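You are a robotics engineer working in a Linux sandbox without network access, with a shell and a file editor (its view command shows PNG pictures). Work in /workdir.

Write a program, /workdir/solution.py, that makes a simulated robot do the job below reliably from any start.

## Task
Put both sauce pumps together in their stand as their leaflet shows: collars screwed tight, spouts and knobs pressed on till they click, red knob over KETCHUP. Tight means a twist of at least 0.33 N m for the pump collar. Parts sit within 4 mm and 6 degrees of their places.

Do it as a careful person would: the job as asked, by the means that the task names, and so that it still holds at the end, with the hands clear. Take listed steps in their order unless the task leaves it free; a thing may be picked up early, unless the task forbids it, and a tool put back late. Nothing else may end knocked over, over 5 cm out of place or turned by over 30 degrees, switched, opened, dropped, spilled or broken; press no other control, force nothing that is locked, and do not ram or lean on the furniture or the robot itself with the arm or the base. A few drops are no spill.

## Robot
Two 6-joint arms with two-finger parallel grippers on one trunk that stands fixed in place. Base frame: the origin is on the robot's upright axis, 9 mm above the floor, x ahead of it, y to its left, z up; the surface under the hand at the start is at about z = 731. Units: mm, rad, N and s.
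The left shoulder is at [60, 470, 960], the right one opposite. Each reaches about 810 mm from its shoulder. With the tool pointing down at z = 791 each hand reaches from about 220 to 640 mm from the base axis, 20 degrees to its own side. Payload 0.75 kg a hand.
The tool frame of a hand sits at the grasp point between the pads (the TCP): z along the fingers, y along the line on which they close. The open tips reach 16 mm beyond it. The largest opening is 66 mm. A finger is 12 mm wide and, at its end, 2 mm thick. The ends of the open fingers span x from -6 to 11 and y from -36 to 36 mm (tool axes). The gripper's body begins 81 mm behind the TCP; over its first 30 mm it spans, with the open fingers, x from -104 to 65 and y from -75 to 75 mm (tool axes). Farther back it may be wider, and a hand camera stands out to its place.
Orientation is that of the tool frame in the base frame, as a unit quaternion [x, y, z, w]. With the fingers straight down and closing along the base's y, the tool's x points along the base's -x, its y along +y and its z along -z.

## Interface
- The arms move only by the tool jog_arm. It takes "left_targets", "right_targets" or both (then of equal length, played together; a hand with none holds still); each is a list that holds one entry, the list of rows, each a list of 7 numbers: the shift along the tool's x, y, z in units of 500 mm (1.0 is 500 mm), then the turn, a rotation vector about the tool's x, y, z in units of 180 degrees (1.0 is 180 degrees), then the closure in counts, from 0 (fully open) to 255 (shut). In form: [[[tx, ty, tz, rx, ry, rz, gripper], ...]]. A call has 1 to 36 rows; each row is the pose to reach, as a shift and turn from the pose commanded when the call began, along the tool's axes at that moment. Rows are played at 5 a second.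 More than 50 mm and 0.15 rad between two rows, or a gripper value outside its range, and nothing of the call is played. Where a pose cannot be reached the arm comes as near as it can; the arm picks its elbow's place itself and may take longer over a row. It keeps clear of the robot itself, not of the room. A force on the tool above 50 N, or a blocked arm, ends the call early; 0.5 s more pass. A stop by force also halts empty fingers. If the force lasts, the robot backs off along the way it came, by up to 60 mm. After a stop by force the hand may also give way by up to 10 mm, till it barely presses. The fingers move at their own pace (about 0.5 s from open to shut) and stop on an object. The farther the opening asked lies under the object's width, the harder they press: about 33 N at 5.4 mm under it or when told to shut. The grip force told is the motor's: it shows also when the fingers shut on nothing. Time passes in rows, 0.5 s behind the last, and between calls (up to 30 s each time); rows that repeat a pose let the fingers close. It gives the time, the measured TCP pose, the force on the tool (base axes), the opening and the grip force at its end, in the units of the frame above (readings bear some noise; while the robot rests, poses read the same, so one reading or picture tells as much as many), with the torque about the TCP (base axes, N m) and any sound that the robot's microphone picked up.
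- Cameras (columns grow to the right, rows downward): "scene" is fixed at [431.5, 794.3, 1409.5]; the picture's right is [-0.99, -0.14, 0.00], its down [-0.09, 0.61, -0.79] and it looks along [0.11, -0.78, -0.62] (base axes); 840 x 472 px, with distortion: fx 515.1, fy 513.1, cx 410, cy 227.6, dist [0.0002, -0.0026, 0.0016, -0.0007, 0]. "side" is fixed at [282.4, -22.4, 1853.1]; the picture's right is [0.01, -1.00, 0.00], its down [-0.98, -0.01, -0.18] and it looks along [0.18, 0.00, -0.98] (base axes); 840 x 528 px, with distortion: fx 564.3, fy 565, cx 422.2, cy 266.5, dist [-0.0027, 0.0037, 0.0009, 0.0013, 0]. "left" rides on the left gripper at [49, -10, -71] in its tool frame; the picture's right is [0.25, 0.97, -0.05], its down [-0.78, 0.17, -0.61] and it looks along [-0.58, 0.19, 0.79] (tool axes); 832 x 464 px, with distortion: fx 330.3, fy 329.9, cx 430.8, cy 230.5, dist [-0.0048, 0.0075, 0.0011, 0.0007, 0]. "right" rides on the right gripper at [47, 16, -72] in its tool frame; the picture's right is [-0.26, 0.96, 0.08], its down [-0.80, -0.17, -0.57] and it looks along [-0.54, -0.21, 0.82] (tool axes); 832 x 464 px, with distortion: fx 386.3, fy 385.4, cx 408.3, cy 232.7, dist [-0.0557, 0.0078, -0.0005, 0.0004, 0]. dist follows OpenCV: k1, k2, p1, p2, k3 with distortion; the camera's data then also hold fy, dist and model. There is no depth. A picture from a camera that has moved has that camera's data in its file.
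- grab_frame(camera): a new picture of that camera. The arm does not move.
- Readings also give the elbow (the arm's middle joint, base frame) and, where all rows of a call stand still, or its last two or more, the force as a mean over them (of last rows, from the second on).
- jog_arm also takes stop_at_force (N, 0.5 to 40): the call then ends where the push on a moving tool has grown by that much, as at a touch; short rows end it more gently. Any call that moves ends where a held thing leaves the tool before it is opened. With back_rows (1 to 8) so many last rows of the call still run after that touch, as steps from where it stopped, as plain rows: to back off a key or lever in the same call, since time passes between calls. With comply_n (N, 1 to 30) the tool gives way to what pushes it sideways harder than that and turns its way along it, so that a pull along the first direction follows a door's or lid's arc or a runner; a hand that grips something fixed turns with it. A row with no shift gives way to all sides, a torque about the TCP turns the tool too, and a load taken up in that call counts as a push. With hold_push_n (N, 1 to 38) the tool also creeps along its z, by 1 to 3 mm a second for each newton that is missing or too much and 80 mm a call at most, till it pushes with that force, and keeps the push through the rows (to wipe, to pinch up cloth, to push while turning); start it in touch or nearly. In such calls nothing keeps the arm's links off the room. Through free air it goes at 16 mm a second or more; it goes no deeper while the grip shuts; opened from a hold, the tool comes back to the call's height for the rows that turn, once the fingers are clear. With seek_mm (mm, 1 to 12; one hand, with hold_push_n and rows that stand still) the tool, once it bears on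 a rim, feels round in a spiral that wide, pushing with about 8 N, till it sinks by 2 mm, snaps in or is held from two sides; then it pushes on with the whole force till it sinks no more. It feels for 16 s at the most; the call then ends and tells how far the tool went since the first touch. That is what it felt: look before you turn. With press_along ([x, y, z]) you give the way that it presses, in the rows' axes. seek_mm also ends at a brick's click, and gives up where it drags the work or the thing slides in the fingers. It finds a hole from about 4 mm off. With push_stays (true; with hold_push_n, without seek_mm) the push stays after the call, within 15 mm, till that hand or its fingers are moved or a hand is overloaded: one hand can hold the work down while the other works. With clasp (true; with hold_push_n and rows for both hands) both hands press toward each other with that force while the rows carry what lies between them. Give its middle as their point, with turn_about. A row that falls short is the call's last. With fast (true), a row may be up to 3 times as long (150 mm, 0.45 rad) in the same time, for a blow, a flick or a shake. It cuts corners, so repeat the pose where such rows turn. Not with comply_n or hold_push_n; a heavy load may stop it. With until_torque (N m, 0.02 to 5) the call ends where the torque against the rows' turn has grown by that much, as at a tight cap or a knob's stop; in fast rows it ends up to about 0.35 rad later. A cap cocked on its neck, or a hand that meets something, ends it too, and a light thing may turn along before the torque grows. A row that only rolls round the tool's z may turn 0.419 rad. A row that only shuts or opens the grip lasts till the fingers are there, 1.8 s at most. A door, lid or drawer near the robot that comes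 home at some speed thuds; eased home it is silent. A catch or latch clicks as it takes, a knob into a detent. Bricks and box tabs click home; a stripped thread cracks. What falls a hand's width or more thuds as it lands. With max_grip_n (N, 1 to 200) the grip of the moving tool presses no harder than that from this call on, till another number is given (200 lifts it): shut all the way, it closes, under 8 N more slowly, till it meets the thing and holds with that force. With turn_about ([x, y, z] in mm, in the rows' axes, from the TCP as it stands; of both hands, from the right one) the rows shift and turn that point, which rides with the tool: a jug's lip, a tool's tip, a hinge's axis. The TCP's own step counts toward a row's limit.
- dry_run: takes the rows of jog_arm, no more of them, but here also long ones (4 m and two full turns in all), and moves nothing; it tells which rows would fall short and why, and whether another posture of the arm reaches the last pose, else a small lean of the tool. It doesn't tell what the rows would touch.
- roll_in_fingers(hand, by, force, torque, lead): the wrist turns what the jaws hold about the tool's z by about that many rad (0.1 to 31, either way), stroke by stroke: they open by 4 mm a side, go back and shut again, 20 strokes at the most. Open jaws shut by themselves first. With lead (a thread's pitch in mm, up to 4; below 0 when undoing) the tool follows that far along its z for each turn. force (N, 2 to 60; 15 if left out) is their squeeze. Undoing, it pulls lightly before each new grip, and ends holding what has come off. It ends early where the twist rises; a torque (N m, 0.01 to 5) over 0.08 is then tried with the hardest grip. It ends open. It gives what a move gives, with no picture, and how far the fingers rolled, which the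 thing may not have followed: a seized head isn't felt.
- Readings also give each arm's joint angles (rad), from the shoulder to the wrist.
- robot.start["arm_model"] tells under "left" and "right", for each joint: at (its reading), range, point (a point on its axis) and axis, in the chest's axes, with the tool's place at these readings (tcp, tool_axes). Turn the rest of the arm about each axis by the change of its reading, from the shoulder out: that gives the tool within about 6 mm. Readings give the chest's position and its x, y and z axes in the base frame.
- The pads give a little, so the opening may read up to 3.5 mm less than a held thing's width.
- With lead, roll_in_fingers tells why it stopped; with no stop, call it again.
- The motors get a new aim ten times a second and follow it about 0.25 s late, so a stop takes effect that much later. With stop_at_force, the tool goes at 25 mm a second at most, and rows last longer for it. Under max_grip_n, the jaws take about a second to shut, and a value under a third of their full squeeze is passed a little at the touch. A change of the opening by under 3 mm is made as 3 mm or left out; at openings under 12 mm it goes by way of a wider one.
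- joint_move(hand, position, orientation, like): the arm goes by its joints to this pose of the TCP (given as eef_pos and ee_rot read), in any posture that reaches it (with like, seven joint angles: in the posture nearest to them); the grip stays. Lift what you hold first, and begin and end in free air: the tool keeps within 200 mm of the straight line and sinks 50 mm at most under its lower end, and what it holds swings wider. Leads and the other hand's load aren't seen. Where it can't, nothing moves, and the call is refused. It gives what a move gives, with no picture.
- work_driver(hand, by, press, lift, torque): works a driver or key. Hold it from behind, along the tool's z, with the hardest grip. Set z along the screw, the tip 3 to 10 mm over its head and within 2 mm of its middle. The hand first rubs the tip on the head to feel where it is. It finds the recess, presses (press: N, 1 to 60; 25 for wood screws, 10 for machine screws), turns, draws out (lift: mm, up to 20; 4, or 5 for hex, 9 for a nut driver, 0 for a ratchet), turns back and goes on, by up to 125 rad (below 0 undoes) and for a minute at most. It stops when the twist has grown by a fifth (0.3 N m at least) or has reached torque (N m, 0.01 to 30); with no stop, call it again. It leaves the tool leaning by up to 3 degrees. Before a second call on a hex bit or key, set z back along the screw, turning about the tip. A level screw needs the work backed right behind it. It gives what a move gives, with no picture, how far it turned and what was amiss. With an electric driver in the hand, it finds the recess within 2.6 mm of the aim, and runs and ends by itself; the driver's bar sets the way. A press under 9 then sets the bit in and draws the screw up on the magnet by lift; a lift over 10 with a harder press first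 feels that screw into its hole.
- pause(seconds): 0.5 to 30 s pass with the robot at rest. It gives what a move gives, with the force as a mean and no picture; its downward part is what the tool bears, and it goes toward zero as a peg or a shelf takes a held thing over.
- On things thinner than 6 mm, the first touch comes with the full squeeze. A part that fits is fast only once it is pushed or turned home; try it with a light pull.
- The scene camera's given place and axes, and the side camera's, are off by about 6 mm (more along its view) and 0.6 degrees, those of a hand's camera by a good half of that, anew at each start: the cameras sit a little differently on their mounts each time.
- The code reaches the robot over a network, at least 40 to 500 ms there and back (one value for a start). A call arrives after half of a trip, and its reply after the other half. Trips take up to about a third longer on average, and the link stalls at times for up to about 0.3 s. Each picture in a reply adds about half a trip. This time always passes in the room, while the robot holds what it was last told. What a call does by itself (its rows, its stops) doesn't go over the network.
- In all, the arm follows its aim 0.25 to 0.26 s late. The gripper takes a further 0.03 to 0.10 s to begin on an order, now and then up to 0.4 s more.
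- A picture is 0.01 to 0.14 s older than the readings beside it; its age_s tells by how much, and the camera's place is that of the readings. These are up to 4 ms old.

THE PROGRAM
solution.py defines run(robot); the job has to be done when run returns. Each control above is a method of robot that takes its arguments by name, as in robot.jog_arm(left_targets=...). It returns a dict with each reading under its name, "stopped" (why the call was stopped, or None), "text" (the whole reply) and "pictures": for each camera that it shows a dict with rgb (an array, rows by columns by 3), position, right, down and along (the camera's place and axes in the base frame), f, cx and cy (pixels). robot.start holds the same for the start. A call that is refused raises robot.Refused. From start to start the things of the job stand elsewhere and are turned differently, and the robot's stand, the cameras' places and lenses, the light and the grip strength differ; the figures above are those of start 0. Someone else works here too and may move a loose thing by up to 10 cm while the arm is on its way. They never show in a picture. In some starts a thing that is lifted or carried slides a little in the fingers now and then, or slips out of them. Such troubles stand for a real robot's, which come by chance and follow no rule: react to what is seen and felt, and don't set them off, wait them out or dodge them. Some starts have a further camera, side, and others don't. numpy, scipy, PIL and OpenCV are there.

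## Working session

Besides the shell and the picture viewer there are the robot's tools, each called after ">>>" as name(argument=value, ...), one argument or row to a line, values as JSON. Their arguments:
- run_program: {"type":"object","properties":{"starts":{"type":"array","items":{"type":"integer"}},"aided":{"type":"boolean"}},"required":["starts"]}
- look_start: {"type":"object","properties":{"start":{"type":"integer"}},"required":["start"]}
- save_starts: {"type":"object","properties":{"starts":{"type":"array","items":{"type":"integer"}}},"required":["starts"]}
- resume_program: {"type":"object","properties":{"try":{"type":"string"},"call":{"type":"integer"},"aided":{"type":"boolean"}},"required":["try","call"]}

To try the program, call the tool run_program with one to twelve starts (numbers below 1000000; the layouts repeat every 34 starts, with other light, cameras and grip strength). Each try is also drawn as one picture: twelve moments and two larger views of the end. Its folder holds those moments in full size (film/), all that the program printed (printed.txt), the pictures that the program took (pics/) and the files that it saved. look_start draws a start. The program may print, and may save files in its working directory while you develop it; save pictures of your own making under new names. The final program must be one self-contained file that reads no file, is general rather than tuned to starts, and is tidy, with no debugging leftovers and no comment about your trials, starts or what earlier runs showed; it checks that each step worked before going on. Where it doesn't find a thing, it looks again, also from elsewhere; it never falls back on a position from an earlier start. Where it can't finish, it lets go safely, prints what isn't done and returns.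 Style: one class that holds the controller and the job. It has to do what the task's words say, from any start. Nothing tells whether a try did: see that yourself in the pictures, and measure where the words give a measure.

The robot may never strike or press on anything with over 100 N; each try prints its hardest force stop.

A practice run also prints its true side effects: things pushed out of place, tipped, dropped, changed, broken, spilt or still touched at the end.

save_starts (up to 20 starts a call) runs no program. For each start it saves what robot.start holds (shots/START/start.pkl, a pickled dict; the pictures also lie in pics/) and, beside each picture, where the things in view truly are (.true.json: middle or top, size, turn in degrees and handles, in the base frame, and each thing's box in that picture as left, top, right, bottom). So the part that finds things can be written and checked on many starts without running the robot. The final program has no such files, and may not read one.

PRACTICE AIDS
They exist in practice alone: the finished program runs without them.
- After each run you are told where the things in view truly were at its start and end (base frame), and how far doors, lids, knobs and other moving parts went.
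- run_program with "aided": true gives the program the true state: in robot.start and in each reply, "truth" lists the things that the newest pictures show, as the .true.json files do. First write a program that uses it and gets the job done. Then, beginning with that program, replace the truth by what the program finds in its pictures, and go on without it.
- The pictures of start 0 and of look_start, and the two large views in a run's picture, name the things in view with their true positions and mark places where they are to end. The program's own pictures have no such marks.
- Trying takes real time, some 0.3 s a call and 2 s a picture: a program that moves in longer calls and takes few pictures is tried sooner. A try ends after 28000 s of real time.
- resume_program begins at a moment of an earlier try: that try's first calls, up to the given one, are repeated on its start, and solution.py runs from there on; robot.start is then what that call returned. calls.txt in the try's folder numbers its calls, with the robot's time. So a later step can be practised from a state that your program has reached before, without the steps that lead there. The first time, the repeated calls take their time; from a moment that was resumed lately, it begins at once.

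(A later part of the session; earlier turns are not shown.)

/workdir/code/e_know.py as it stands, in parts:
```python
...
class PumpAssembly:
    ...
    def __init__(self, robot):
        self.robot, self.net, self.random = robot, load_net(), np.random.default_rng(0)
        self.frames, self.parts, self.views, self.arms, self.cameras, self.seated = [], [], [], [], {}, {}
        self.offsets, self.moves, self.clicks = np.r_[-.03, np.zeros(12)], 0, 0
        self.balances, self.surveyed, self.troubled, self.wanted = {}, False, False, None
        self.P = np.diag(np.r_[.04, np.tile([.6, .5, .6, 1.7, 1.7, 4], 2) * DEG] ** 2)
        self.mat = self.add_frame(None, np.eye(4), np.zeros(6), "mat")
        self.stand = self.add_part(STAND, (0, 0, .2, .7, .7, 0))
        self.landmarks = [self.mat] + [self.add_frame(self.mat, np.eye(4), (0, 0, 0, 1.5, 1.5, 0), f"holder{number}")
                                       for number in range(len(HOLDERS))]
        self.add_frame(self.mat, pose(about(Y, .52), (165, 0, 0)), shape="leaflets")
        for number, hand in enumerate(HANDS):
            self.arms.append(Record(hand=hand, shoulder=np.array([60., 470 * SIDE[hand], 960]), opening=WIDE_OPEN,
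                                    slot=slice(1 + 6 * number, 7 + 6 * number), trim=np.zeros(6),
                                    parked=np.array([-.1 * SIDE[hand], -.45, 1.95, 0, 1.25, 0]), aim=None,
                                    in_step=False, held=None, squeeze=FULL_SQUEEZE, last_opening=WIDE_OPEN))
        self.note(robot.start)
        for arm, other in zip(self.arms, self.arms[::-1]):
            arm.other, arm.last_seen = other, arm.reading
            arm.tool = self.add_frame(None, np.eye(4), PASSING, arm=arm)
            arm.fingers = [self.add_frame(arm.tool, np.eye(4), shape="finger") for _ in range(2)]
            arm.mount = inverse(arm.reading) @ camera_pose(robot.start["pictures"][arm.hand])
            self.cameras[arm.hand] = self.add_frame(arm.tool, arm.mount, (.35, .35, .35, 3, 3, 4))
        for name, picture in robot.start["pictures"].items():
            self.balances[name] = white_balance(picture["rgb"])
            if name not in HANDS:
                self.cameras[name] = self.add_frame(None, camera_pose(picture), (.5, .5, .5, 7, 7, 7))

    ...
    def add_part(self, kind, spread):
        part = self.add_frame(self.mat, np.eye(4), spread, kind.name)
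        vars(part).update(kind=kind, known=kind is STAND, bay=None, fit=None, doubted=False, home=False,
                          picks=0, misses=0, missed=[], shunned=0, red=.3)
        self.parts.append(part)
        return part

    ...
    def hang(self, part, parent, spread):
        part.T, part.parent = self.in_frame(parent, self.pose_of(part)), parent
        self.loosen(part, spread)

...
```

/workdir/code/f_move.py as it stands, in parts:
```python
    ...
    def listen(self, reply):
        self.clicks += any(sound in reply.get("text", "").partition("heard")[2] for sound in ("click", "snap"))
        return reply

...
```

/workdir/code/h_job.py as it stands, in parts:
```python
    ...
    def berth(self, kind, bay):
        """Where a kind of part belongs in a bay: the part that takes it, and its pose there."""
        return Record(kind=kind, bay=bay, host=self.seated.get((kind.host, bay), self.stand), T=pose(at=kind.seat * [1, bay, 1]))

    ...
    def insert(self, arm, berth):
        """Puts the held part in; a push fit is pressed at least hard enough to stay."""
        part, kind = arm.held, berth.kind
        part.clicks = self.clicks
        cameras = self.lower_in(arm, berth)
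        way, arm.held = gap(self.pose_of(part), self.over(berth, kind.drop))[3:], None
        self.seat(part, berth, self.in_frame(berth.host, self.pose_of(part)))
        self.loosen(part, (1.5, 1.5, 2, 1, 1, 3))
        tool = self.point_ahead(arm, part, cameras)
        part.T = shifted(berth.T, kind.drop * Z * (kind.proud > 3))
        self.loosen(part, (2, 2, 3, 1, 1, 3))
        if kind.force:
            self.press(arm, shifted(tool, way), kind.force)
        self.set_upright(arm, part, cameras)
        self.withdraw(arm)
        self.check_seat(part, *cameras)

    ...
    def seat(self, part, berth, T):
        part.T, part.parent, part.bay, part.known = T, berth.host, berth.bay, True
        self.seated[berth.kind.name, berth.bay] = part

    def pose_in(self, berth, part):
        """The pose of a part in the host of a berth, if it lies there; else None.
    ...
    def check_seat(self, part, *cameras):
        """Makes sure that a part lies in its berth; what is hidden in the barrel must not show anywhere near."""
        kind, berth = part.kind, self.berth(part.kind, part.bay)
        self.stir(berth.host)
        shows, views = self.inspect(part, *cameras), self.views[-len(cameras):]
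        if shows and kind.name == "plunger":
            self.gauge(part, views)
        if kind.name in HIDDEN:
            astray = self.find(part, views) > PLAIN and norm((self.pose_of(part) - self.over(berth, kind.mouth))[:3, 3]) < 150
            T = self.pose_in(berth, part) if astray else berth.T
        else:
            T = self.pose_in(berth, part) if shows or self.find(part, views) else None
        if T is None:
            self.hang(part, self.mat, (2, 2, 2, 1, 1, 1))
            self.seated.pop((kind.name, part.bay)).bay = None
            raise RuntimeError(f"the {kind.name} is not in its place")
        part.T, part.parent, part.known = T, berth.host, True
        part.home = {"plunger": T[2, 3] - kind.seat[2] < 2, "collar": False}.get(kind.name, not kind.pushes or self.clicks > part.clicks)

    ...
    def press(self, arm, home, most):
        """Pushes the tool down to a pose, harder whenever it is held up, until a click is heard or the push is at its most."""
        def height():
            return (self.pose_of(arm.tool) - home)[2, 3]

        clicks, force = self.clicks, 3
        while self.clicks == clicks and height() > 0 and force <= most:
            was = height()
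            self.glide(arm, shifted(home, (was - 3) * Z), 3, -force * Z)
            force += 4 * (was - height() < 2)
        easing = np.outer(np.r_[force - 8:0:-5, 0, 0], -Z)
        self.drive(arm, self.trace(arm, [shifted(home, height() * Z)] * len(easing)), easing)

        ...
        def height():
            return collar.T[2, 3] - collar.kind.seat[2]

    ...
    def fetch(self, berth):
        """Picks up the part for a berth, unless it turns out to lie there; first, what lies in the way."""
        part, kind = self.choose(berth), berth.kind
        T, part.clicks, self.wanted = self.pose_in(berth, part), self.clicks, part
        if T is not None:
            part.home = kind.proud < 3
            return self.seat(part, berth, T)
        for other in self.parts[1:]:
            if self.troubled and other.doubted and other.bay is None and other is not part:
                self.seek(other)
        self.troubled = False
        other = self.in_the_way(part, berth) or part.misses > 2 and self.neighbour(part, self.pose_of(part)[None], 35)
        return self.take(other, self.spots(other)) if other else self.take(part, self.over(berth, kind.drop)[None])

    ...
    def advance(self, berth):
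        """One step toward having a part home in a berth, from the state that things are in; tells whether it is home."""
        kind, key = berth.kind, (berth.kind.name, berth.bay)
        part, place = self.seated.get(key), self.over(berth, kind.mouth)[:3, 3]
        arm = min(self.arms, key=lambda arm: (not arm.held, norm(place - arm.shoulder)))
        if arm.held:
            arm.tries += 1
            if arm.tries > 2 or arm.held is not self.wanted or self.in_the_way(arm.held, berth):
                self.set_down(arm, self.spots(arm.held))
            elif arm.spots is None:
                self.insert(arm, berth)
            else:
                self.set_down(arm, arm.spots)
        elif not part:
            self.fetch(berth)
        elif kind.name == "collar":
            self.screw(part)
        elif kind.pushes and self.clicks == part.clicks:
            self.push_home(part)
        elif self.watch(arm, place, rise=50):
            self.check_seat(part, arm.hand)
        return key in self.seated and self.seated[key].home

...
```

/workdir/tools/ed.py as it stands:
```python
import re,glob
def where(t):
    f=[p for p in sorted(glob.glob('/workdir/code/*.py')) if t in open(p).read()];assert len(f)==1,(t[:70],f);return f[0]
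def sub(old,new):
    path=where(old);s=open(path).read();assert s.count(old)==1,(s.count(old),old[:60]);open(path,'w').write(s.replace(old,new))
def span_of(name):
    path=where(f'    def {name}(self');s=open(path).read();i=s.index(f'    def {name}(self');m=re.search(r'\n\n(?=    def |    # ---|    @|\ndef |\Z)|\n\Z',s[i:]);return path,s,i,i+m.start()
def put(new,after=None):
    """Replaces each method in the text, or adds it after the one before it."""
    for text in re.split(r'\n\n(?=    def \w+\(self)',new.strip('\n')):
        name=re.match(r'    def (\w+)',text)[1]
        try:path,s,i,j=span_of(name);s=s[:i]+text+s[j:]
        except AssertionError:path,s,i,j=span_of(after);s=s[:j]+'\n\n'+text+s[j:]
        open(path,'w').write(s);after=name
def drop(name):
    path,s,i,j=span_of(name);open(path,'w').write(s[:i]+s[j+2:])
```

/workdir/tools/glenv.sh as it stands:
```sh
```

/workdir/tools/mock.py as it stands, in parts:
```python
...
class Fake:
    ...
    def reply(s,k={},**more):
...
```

```bash
cd /workdir && . tools/env.sh; python - <<'E'
from ed import *
sub('''        self.clicks += any(sound in reply.get("text", "").partition("heard")[2] for sound in ("click", "snap"))
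''','''        if self.wanted and any(sound in reply.get("text", "").partition("heard")[2] for sound in ("click", "snap")):
            self.wanted.clicked = True
''')
sub("self.offsets, self.moves, self.clicks = np.r_[-.03, np.zeros(12)], 0, 0","self.offsets, self.moves = np.r_[-.03, np.zeros(12)], 0")
sub("doubted=False, home=False,\n                          picks=0,","doubted=False, home=False,\n                          clicked=False, picks=0,")
sub("        part.clicks = self.clicks\n","        part.clicked = False\n")
sub("not kind.pushes or self.clicks > part.clicks)","not kind.pushes or part.clicked)")
sub('''        clicks, force = self.clicks, 3
        while self.clicks == clicks and height()''','''        force = 3
        while not self.wanted.clicked and height()''')
sub("T, part.clicks, self.wanted = self.pose_in(berth, part), self.clicks, part","T, self.wanted = self.pose_in(berth, part), part")
sub("elif kind.pushes and self.clicks == part.clicks:","elif kind.pushes and not part.clicked:")
sub('''        if T is None:
            self.hang(part, self.mat, (2, 2, 2, 1, 1, 1))
            self.seated.pop((kind.name, part.bay)).bay = None
            raise RuntimeError(f"the {kind.name} is not in its place")
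        part.T, part.parent, part.known = T, berth.host, True
        part.home = {"plunger": T[2, 3] - kind.seat[2] < 2,''','''        if T is None and not part.clicked:
            self.hang(part, self.mat, (2, 2, 2, 1, 1, 1))
            self.seated.pop((kind.name, part.bay)).bay = None
            raise RuntimeError(f"the {kind.name} is not in its place")
        part.T, part.parent, part.known = berth.T if T is None else T, berth.host, True
        part.home = {"plunger": part.T[2, 3] - kind.seat[2] < 2,''')
E
grep -n "clicks" code/*.py tools/mock.py tools/audit.py tools/rebuild.py; cat runs/0[2-4]*/trace.txt | grep -o "heard:.*" | sort | uniq -c; for d in runs/02[4-9]* runs/03* runs/04*; do [ -f $d/trace.txt ] && awk -v d=$d '/put_in/{k=$4} /heard: .*(snap|click)/{print k}' $d/trace.txt; done | sort | uniq -c; grep " collar [0-9]" runs/040_start294/trace.txt | sed -E 's/ +/ /g' | cut -c1-150 | awk 'NR%3==1'; cat tools/mock.py
```

```text
    173 heard: snap
     57 heard: thud
      4 heard: thud, thud
     83 knob
     79 spout
 824 1238.5 put_in collar 1
 873 1320.6 collar 0.5 [-0.7 -1.2 6.4] [0.8 0.6 0. ] 0.935064935064935 0.6592592592592592 stand [9.1 0.7] 4.1
 888 1351.8 collar 1.0 [-0.4 -1.5 4.9] [0.9 0.3 0. ] 0.974025974025974 0.6893939393939394 stand [9.2 0.4] 4.0
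 903 1383.7 collar 1.5 [-0. -1.1 3.5] [1.4 0. 0. ] 0.8767123287671232 0.7898550724637681 stand [9.1 0.7] 4.1
 918 1416.2 collar 2.0 [-0.3 -1.2 1.9] [-0.3 0.6 0. ] 0.9523809523809523 0.6976744186046512 stand [9. 0.6] 4.1
 933 1449.6 collar 2.48 [-0.4 -1.4 0.5] [1.3 0.2 0. ] 0.9146341463414634 0.7238805970149254 stand [9.2 0.5] 4.1
 948 1482.7 collar 2.97 [-0.6 -1.2 -1. ] [-1.3 0.9 0. ] 0.8641975308641975 0.2465753424657534 stand [8.9 0.4] 4.2
1016 1603.0 collar 0.73 [-0.3 0.1 6. ] [-0.8 -0.5 0. ] 0.9855072463768116 0.8726114649681529 stand [9.7 0.5] 4.1
1031 1639.9 collar 1.47 [-0.3 0.2 3.8] [-1.5 -0.5 0. ] 0.8666666666666667 0.8546511627906976 stand [9.8 0.6] 3.4
1046 1676.0 collar 2.2 [-0.2 0.2 1.7] [-1.6 -1.5 0. ] 0.935064935064935 0.9006211180124224 stand [10. 0.8] 3.4
1061 1709.4 collar 2.75 [-0.2 -0.1 -0.2] [-2.6 -2.5 0. ] 0.8923076923076924 0.9097744360902256 stand [ 9.2 -0.2] 3.8
"""python tools/mock.py RUN [P_TROUBLE]: runs the flow without physics or pictures, to catch errors; trace in /tmp/mock_startN"""
import dev,view,sys,random
from dev import *
d=view.folder(sys.argv[1]) if '_' in sys.argv[1] else '_start'+sys.argv[1];p=float((sys.argv[2:]+[0])[0]);w='/tmp/mock_start'+d.split('_start')[1];os.makedirs(w,exist_ok=True);os.chdir(w);OPT['keep']=[];OPT['patience']=9999;random.seed(1)
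class Fake:
    Refused=type('Refused',(Exception,),{});start={};t=0
    def reply(s,k={},**more):
        r=dict(text='',stopped=None,time=s.t)
        for a in c.arms:
            q=s.q[a.hand];T=links(a.shoulder,q)[3];h=a.hand
            if h+'_targets' in k:
                v=np.array(k[h+'_targets'][0][-1]);A=a.aim@pose(turn(v[3:6]*np.pi),v[:3]*500)
                if norm((A-T)[:3,3])>40:T=A;q=joints(a.shoulder,A,a.q)[0]
            r.update({h+'_eef_pos':T[:3,3],h+'_ee_rot':Rotation.from_matrix(T[:3,:3]).as_quat(),h+'_joint angles':np.insert(q*np.where([1,0,0,1,0,1],-SIDE[h],1),2,0),h+'_gripper_width':a.opening or (a.grasp if random.random()>p/4 else 0),h+'_contact_force':np.zeros(3),h+'_moment':np.array([0,0,.7*any(getattr(x,'turned',0)>17 and not x.home for x in c.parts)])})
        return {**r,**more}
    def jog_arm(s,**k):
        n=len(next(v for x,v in k.items() if 'targets' in x)[0]);assert 0<n<37;s.t+=n*.2+.7;return s.reply(k,stopped='blocked' if random.random()<p/4 else None,text='heard: snap'*s.hard)
    def joint_move(s,**k):return s.reply()
    def pause(s,**k):return s.reply()
F=Fake();F.hard=False
class Mock(Dev):
    def pictures(c,*n):F.t+=.7*len(n);return {x:0 for x in n}
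    def take_in(c,pictures):
        for x in c.parts:x.fit=None if random.random()>p/3 else 0.
        for x in c.parts:
            if x.kind.name=='collar' and x.bay:x.turned=getattr(x,'turned',0)+1.3;x.T=pose(at=x.kind.seat+max(8-x.turned/2.2,0)*Z)
        return 1
    def onlookers(c,arm,*a):
        r=super().onlookers(arm,*a)
        if len(r)<2:print('alone:'+(arm.held.shape if arm.held else 'push'))
        return r
    def free_ball(c):
        for b in c.loose('ball'):
            if b.T[0,3]>55 and abs(b.T[1,3])<128:b.T=pose(at=(85,np.copysign(140,b.T[1,3]),0))
        return True
    most=0
    def press(c,arm,home,most):
        c.most=most
        try:super().press(arm,home,most)
        finally:c.most=0
    def screw(c,p):
        if len(sys.argv)>2:return super().screw(p)
        w=c.widest_swing(p);p.home=True;p.T=pose(at=p.kind.seat)
        if w.first-w.last<50*DEG:print('swing',round((w.first-w.last)/DEG))
    def hop(c,arm,q):F.q[arm.hand]=q;return super().hop(arm,q)
    def fit(c,*a):return np.zeros((len(c.frames),2))
    def find(c,part,views,effort=0):
        if part.kind.name in('ball','spring') and part.bay:return 0
        c.hang(part,c.mat,np.zeros(6))
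        if not part.known:part.T=first[part.number]
        part.known=True;part.fit=.8;return .8
    def drive(c,arm,path,push=None):
        F.q[arm.hand]=np.array(path[-1])-c.offsets[arm.slot];F.hard=bool(push is not None and c.most>40);return super().drive(arm,path,push)
def scene(n):
    k=view.items_of(f'/workdir/boot/shots_{n}/looks.pkl')[-1]
    c=PumpAssembly(Record(start=pickle.load(open(f'/workdir/shots/{n}/start.pkl','rb'))));st=[f for f in k['frames'] if f[0]=='stand'][0];c.mat.T=pose(about(Z,heading(st[1])),st[1][:3,3]);c.surveyed=True;c.offsets[0]=np.log(st[2]);c.ketchup=1;lost=[]
    for kind in KINDS.values():
        fs=[f for f in k['frames'] if f[0]==kind.name]
        for i,_ in enumerate(kind.bays):
            part=c.add_part(kind,np.zeros(6));part.known=True;part.red=i;lost+=[kind.name]*(i>=len(fs))
            part.T=stretched(inverse(st[1])@fs[i][1],1/st[2]) if i<len(fs) else pose(at=(-230,len(c.parts)*60%500-250,-10))@kind.rests[0];c.lay(part,1)
    if lost:print('lost',*lost)
    save(c,'s.pkl');return 's.pkl'
R=Logged(F);c=load(sorted(glob.glob(d+'/state_*put_in.pkl'))[0] if '_' in sys.argv[1] else scene(sys.argv[1]),R,Mock);F.q={a.hand:a.q for a in c.arms};first={x.number:x.T for x in c.parts}
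c.run();print('calls',R.n,'time',round(F.t))

import re
t=open('trace.txt').read()
print('plans',*[f'{a}:{float(b):.0f}' for a,b in re.findall(r'plan (\w+)#.*cost=(\S+)',t) if float(b)>16],'| picks',t.count(' pick left')+t.count(' pick right'),'hindr',*re.findall(r'hindrance (\w+)',t))
```

```bash
cd /workdir && . tools/env.sh && cat dev.json && cat tools/dev.py && ls
```

```text
{"minutes":12,"patience":240,"script":"tools/x_rod.py"}
"""Development wrapper: logs calls, looks and states. Options in /workdir/dev.json."""
import sys,os,json,pickle,gzip,time,glob,traceback,shutil,functools,numpy as np
sys.path[:0]=['/workdir/build']
import sol
from sol import *
np.set_printoptions(precision=1,suppress=True,linewidth=170)
def desc(T):z=T[:3,2];return f'{T[:3,3]} t{np.degrees(np.arccos(np.clip(-z[2],-1,1))):.0f} a{np.degrees(np.arctan2(z[1],z[0])):.0f}'
def pdesc(T):return f'{T[:3,3]} tilt {np.degrees(np.arccos(np.clip(T[2,2],-1,1))):.1f} yaw {np.degrees(heading(T)):.1f}'
def short(v):
    if isinstance(v,Record):
        if hasattr(v,'hand'):return v.hand
        if hasattr(v,'kind'):return f'{v.kind.name}#{getattr(v,"number",v.bay)}'
        if hasattr(v,'name'):return v.name
        if hasattr(v,'number'):return str(v.shape)
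        return '{'+' '.join(f'{k}={short(x)}' for k,x in vars(v).items())+'}'
    if isinstance(v,np.ndarray):return desc(v) if v.shape==(4,4) else str(v) if v.size<8 else f'arr{v.shape}'
    if isinstance(v,(tuple,list)):return '('+','.join(short(x) for x in v[:6])+')'
    if isinstance(v,dict):return ','.join(map(str,v))
    if isinstance(v,float):return f'{v:.2f}'
    return str(v)
def save(c,path):
    d={k:v for k,v in vars(c).items() if k not in('robot','net')}
    d['views']=[Record(**{**vars(v),'depth':None}) for v in c.views]
    with gzip.open(path,'wb',1) as f:pickle.dump(d,f)
def load(path,robot=None,cls=None):
    c=object.__new__(cls or PumpAssembly);vars(c).update(pickle.load(gzip.open(path)));c.robot=robot;c.net=sol.load_net()
    if not hasattr(c,'mat'):
        c.mat,c.stand=c.frames[:2];c.mat.shape,c.stand.shape='mat','stand';c.stand.T=np.eye(4);c.landmarks.pop(1);c.stand.kind,c.stand.bay,c.stand.fit=STAND,None,None;c.parts.insert(0,c.stand);c.surveyed=True;c.clicks=0
        for p in c.seated.values():
            if p.parent is c.mat:p.parent=c.stand
            if p.kind.name in('ball','spring'):p.T=pose(at=KINDS[p.kind.name].seat)
        for a in c.arms:a.squeeze=200;a.last_opening=a.opening
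    if not hasattr(c,'moves'):
        c.moves=0
        for v in c.views:v.moves=-1
    for v in c.views:v.depth=np.broadcast_to(1e4,v.labels.shape)
    for a in c.arms:
        if hasattr(a,"release"):a.jaws=np.array([[a.release[0],getattr(a,"grasp",0)]])
    if not hasattr(c,'balances'):c.balances={n:np.eye(3) for n in c.cameras}
    if not hasattr(c,'troubled'):c.troubled=False;c.wanted=c.arms[0].held or c.arms[1].held
    for p in c.parts:
        if not hasattr(p,"flat"):p.flat=True
        if not hasattr(p,"shunned"):p.shunned=0
        if not hasattr(p,"missed"):p.missed=[]
        if not hasattr(p,"red"):p.red=.3
        if not hasattr(p,'misses'):p.misses=0;p.doubted=False
        p.kind=KINDS.get(p.kind.name,STAND)
        if not hasattr(p,'home'):p.home=p.bay is not None;p.picks=p.turned=p.clicks=0
    return c
class Logged:
    def __init__(s,robot,n=0):s.r=robot;s.start=robot.start;s.n=n;s.t=robot.start.get('time',0);s.f=open('trace.txt','w',1);s.depth=0;s.log=open('calls.pkl','wb');s.looks=open('looks.pkl','wb');s.pic={};s.truth=None;s.mark=n;s.began=time.time();s.fits={}
    def say(s,*a):print(f'{s.n:4} {s.t:6.1f} '+' '*s.depth,*a,file=s.f)
    c=None;plan=None
    def drop(s,k):
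        """opens the fingers during a carry, once for each entry of OPT drops"""
        arm=next((a for a in (s.c.arms if s.c else []) if a.held and a.hand+'_targets' in k),None)
        if not arm or arm.opening or arm.held.shape not in OPT.get('drops',[]):return False
        if s.plan is None or s.plan[0] is not arm.held:s.plan=[arm.held,np.random.randint(*OPT.get('rows',(4,42)))]
        rows=k[arm.hand+'_targets'][0];at=s.plan[1];s.plan[1]-=len(rows)
        if at>=len(rows) or at>29:return False
        at=max(at,0);rows=(rows+rows[-1:]*3)[:at+3];g=int(max(255-255*(arm.width+12)/66,0))
        k[arm.hand+'_targets']=[rows[:at]+[r[:6]+[g] for r in rows[at:]]+rows[-1:]*4];OPT['drops'].remove(arm.held.shape);s.plan=None;return True
    def __getattr__(s,name):
        def call(**k):
            if s.n-s.mark>OPT.get('patience',130) or time.time()-s.began>60*OPT.get('minutes',70):raise SystemExit('dev limit')
            fake=name=='jog_arm' and s.drop(k)
            try:r=getattr(s.r,name)(**k)
            except s.r.Refused as e:s.say('REFUSED',name,e);raise
            if fake:r['stopped']='stopped: TEST DROP';s.mark=s.n
            s.n+=1;s.t=r.get('time',s.t)
            for cam in r.get('pictures') or {}:s.pic[cam]=s.n
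            if r.get('truth'):s.truth=r['truth']
            pickle.dump((s.n,name,k,{a:b for a,b in r.items() if a!='pictures'}),s.log);s.log.flush()
            ex=[l for l in r['text'].split('\n') if 'ound' in l and 'round' not in l or 'heard' in l or 'microph' in l]
            if r.get('stopped') or ex:s.say('!!',r.get('stopped'),*ex)
            return r
        return s.r.Refused if name=='Refused' else call
QUIET=set('''gauge keep_track surround set_upright clearance unexplained scatter look_from get_clear loose blur neighbour in_the_way take onlookers point_ahead scale add_part listen add_frame loosen size angles base_of pose_of in_world in_frame hang twists belief believe in_sight fit take_in look ground guesses lay note_pose note play drive reach
 cruise trace room obstacles load apart routes grips_of crowding strain holds spots berth over stir check_grip grips_well advance check_held make_room run pictures persist steps seat pose_in fetch lower_in'''.split())
class Dev(PumpAssembly):
    def steps(c):return [(k,b) for k,b in super().steps() if not((k.name,b) in c.seated and c.seated[k.name,b].home) and k.name not in OPT.get('skip',[]) and b*OPT.get('bay',0)>=0]
    def persist(c,times,step,*a):return True if step==c.survey and c.surveyed else super().persist(times,step,*a)
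    def onlookers(c,arm,*a):
        r=super().onlookers(arm,*a);m=[x for x in OPT.get('miss',[]) if arm.held and x[0]==arm.held.shape]
        if m:
            OPT['miss'].remove(m[0]);W=c.pose_of(arm.held);x=m[0][1:];c.check_held(arm,*r);c.close_in(arm,nudged(W,np.r_[0,0,x[3]*DEG,c.mat.T[:3,:3]@x[:3]])@inverse(arm.held.T))
            c.open_to(arm,arm.width+12);c.robot.pause(seconds=.5);c.open_to(arm,0);c.robot.mark=c.robot.n;raise RuntimeError('TEST MISS')
        return r
    def take_in(c,pictures,*a,**k):
        t=time.process_time();r=super().take_in(pictures,*a,**k);R=c.robot
        frames=[(f.shape,c.pose_of(f),c.size(f),getattr(f,'fit',None),f.number,bool(f.parent and f.parent.arm)) for f in c.frames if f.shape and f.known]
        for name,v in zip(pictures,c.views[-len(pictures):]):
            pickle.dump(dict(n=R.pic.get(name,0),name=name,pic={k:x for k,x in pictures[name].items() if k!='rgb'},labels=cv2.imencode('.png',v.labels)[1],C=c.pose_of(v.camera),frames=frames,truth=R.truth,
                             offsets=c.offsets,tools={a.hand:(c.pose_of(a.tool),float(a.width),c.angles(a)) for a in c.arms}),R.looks)
        R.looks.flush();R.fits={p.number:p.fit for p in c.parts};R.say('look',*pictures,f'stand {r:.2f}',' '.join(f'{p.kind.name[:3]}{p.number}:{p.fit:.2f}' for p in c.parts if p.fit is not None and (p.fit<.6 or p.parent.arm or p is getattr(c,'focus',None))),f'({time.process_time()-t:.1f}s)',
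                              *[f'held {pdesc(c.pose_of(a.held))}' for a in c.arms if a.held]);return r
def traced(name):
    f=getattr(PumpAssembly,name)
    def g(c,*a,**k):
        R=c.robot
        if name in OPT.get('keep',['put_in','insert','screw','seek','set_down','pick','push_home','recover']):
            vs=c.views;c.views=[Record(**{**vars(v),'rgb':None}) for v in vs] if c.seated else vs;save(c,f'state_{R.n:04}_{name}.pkl');c.views=vs
        if name=='approach':c.focus=a[1]
        if name in('put_in','screw','push_home'):
            R.mark=R.n;R.say('real',round((time.time()-R.began)/60,1))
            if name=='put_in' and a[0].name==OPT.get('until'):raise SystemExit('dev end')
        leaf=name in('glide','open_to','travel','hop','find','plan','choose','redness','inspect')
        if not leaf and name!='close_in':R.say(name,*map(short,a),*[f'{x}={short(y)}' for x,y in k.items()])
        R.depth+=1;t=time.process_time()
        try:r=f(c,*a,**k)
        except Exception as e:R.say('xx',name,repr(e)[:200]);raise
        finally:R.depth-=1
        t=time.process_time()-t;t=f'({t:.1f}s)' if t>.3 else ''
        if name=='glide':e=gap(a[1],c.pose_of(a[0].tool));R.say(name,a[0].hand,desc(a[1]),'err',e[3:],np.degrees(e[:3]),'F',a[0].force,'Mz',a[0].moment[2],'w',a[0].width,*map(short,k.values()))
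        elif name=='open_to':R.say(name,a[0].hand,short(float(a[1])),'->',a[0].width)
        elif name in('travel','hop'):R.say(name,a[0].hand,desc(c.pose_of(a[0].tool)),'err',gap(links(a[0].shoulder,a[1])[3],c.base_of(a[0].tool))[3:] if a[1:] else '',t)
        elif name=='find':R.say(name,short(a[0]),f'{a[0].fit:.2f}',pdesc(c.pose_of(a[0])),t)
        elif name=='inspect':
            if a[0].fit is not None and a[0].fit!=R.fits.get(a[0].number):R.say('refit',short(a[0]),f'{a[0].fit:.2f}',pdesc(c.pose_of(a[0])),t)
        elif leaf:R.say(name,*map(short,a),'->',short(r),t)
        elif r is not None and name not in('carry',) and not(name in('close_in','watch') and r):R.say(' ->',short(r))
        return r
    return g
OPT=json.load(open('/workdir/dev.json')) if os.path.exists('/workdir/dev.json') else {}
if '_start' in os.getcwd():OPT.update(OPT.get('per',{}).get(os.getcwd().split('_start')[1].split('_')[0],{}))
for n,f in vars(PumpAssembly).items():
    if callable(f) and n not in QUIET and n not in OPT.get('quiet',[]) and not n.startswith('_') and not isinstance(f,staticmethod):setattr(Dev,n,traced(n))
def run(robot):
    t0=time.process_time();open('code.py.txt','w').write(open('/workdir/build/sol.py').read().split('\nWEIGHTS = ')[0])
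    if robot.start.get('time',0)>0:
        here=os.getcwd().split('_start')[1].split('_')[0]
        path=[p for p in OPT['states'] if p.split('_start')[1].split('/')[0].split('_')[0]==here][0];R=Logged(robot,int(path.split('state_')[1][:4]));c=load('/workdir/runs/'+path,R,Dev)
    else:R=Logged(robot);c=Dev(R)
    R.c=c
    try:
        if OPT.get('script'):exec(open('/workdir/'+OPT['script']).read(),{**globals(),'c':c,'R':R})
        else:c.run()
    except SystemExit as e:R.say(e);print(e)
    except Exception:R.say(traceback.format_exc());print(traceback.format_exc()[-400:])
    save(c,f'state_{R.n:04}_end.pkl');print(f'calls {R.n} time {R.t:.0f} cpu {time.process_time()-t0:.0f} seated {len(c.seated)}')
bak
boot
build
code
code_bak1
data
dev.json
pics
runs
shots
solution.py
src
start0
tools
v
```

```bash
cd /workdir && diff -r bak/code_040 code | head -300; wc code/*.py
```

```text
diff -r bak/code_040/d_parts.py code/d_parts.py
144c144
<               grips((0, 0, 63), 11.8, beyond=9)),
---
>               sum((grips((0, 0, 63), 11.8, tilts=(tilt,), cost=abs(tilt - 52) / 4) for tilt in range(0, 71, 5)), [])),
diff -r bak/code_040/e_know.py code/e_know.py
20c20
<         self.offsets, self.moves, self.clicks = np.r_[-.03, np.zeros(12)], 0, 0
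---
>         self.offsets, self.moves = np.r_[-.03, np.zeros(12)], 0
63c63
<                           picks=0, misses=0, missed=[], shunned=0, red=.3)
---
>                           clicked=False, picks=0, misses=0, missed=[], shunned=0, red=.3)
261a262,272
> 
>     def gauge(self, plunger, views):
>         """Finds how high a plunger stands in its barrel by fits from several heights, as the rod's sides match at any."""
>         self.loosen(plunger, (2, 2, 2, .5, .5, 3))
>         start, tries = self.belief(), []
>         for plunger.T in shifted(plunger.T, np.outer(np.arange(0, 31, 5) + plunger.kind.seat[2] - plunger.T[2, 3], Z)):
>             matched, due = self.fit(views, [plunger])[plunger.number]
>             tries.append((matched - due / 4, matched / max(due, 20), self.belief()))
>             self.believe(start)
>         _, plunger.fit, best = max(tries, key=lambda found: found[0])
>         self.believe(best)
diff -r bak/code_040/f_move.py code/f_move.py
7c7,8
<         self.clicks += any(sound in reply.get("text", "").partition("heard")[2] for sound in ("click", "snap"))
---
>         if self.wanted and any(sound in reply.get("text", "").partition("heard")[2] for sound in ("click", "snap")):
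>             self.wanted.clicked = True
diff -r bak/code_040/h_job.py code/h_job.py
301c301
<         part.clicks = self.clicks
---
>         part.clicked = False
313d312
<         self.blur(part, (0, 0, 0, 0, 0, 4 * (kind.name == "plunger")))
371c370,372
<         shows = self.inspect(part, *cameras)
---
>         shows, views = self.inspect(part, *cameras), self.views[-len(cameras):]
>         if shows and kind.name == "plunger":
>             self.gauge(part, views)
373,374c374
<             astray = (self.find(part, self.views[-len(cameras):]) > PLAIN
<                       and norm((self.pose_of(part) - self.over(berth, kind.mouth))[:3, 3]) < 150)
---
>             astray = self.find(part, views) > PLAIN and norm((self.pose_of(part) - self.over(berth, kind.mouth))[:3, 3]) < 150
377,378c377,378
<             T = self.pose_in(berth, part) if shows or self.find(part, self.views[-len(cameras):]) else None
<         if T is None:
---
>             T = self.pose_in(berth, part) if shows or self.find(part, views) else None
>         if T is None and not part.clicked:
382,383c382,383
<         part.T, part.parent, part.known = T, berth.host, True
<         part.home = {"plunger": T[2, 3] - kind.seat[2] < 2, "collar": False}.get(kind.name, not kind.pushes or self.clicks > part.clicks)
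---
>         part.T, part.parent, part.known = berth.T if T is None else T, berth.host, True
>         part.home = {"plunger": part.T[2, 3] - kind.seat[2] < 2, "collar": False}.get(kind.name, not kind.pushes or part.clicked)
402,403c402,403
<         clicks, force = self.clicks, 3
<         while self.clicks == clicks and height() > 0 and force <= most:
---
>         force = 3
>         while not self.wanted.clicked and height() > 0 and force <= most:
421,422c421,422
<         if kind.name == "spout":
<             cameras = self.onlookers(arm, self.pose_of(part)[:3, 3] + 30 * Z, self.reach(arm, np.array([tool, backed(tool, 42)]))[0])
---
>         if arm.grasp:
>             cameras = self.onlookers(arm, apply(tool, TIPS) - 8 * Z, self.reach(arm, np.array([tool, backed(tool, 42)]))[0])
672c672
<         T, part.clicks, self.wanted = self.pose_in(berth, part), self.clicks, part
---
>         T, self.wanted = self.pose_in(berth, part), part
735c735
<         elif kind.pushes and self.clicks == part.clicks:
---
>         elif kind.pushes and not part.clicked:
   318   2143  15213 code/a_geom.py
   117    684   5766 code/b_sight.py
   108    835   5522 code/c_arms.py
   218   1863  13562 code/d_parts.py
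   406   2811  25214 code/e_know.py
   250   1741  15105 code/f_move.py
   106    822   6910 code/g_plan.py
   779   4914  42851 code/h_job.py
     5      3     49 code/z_end.py
  2307  15816 130192 total
```

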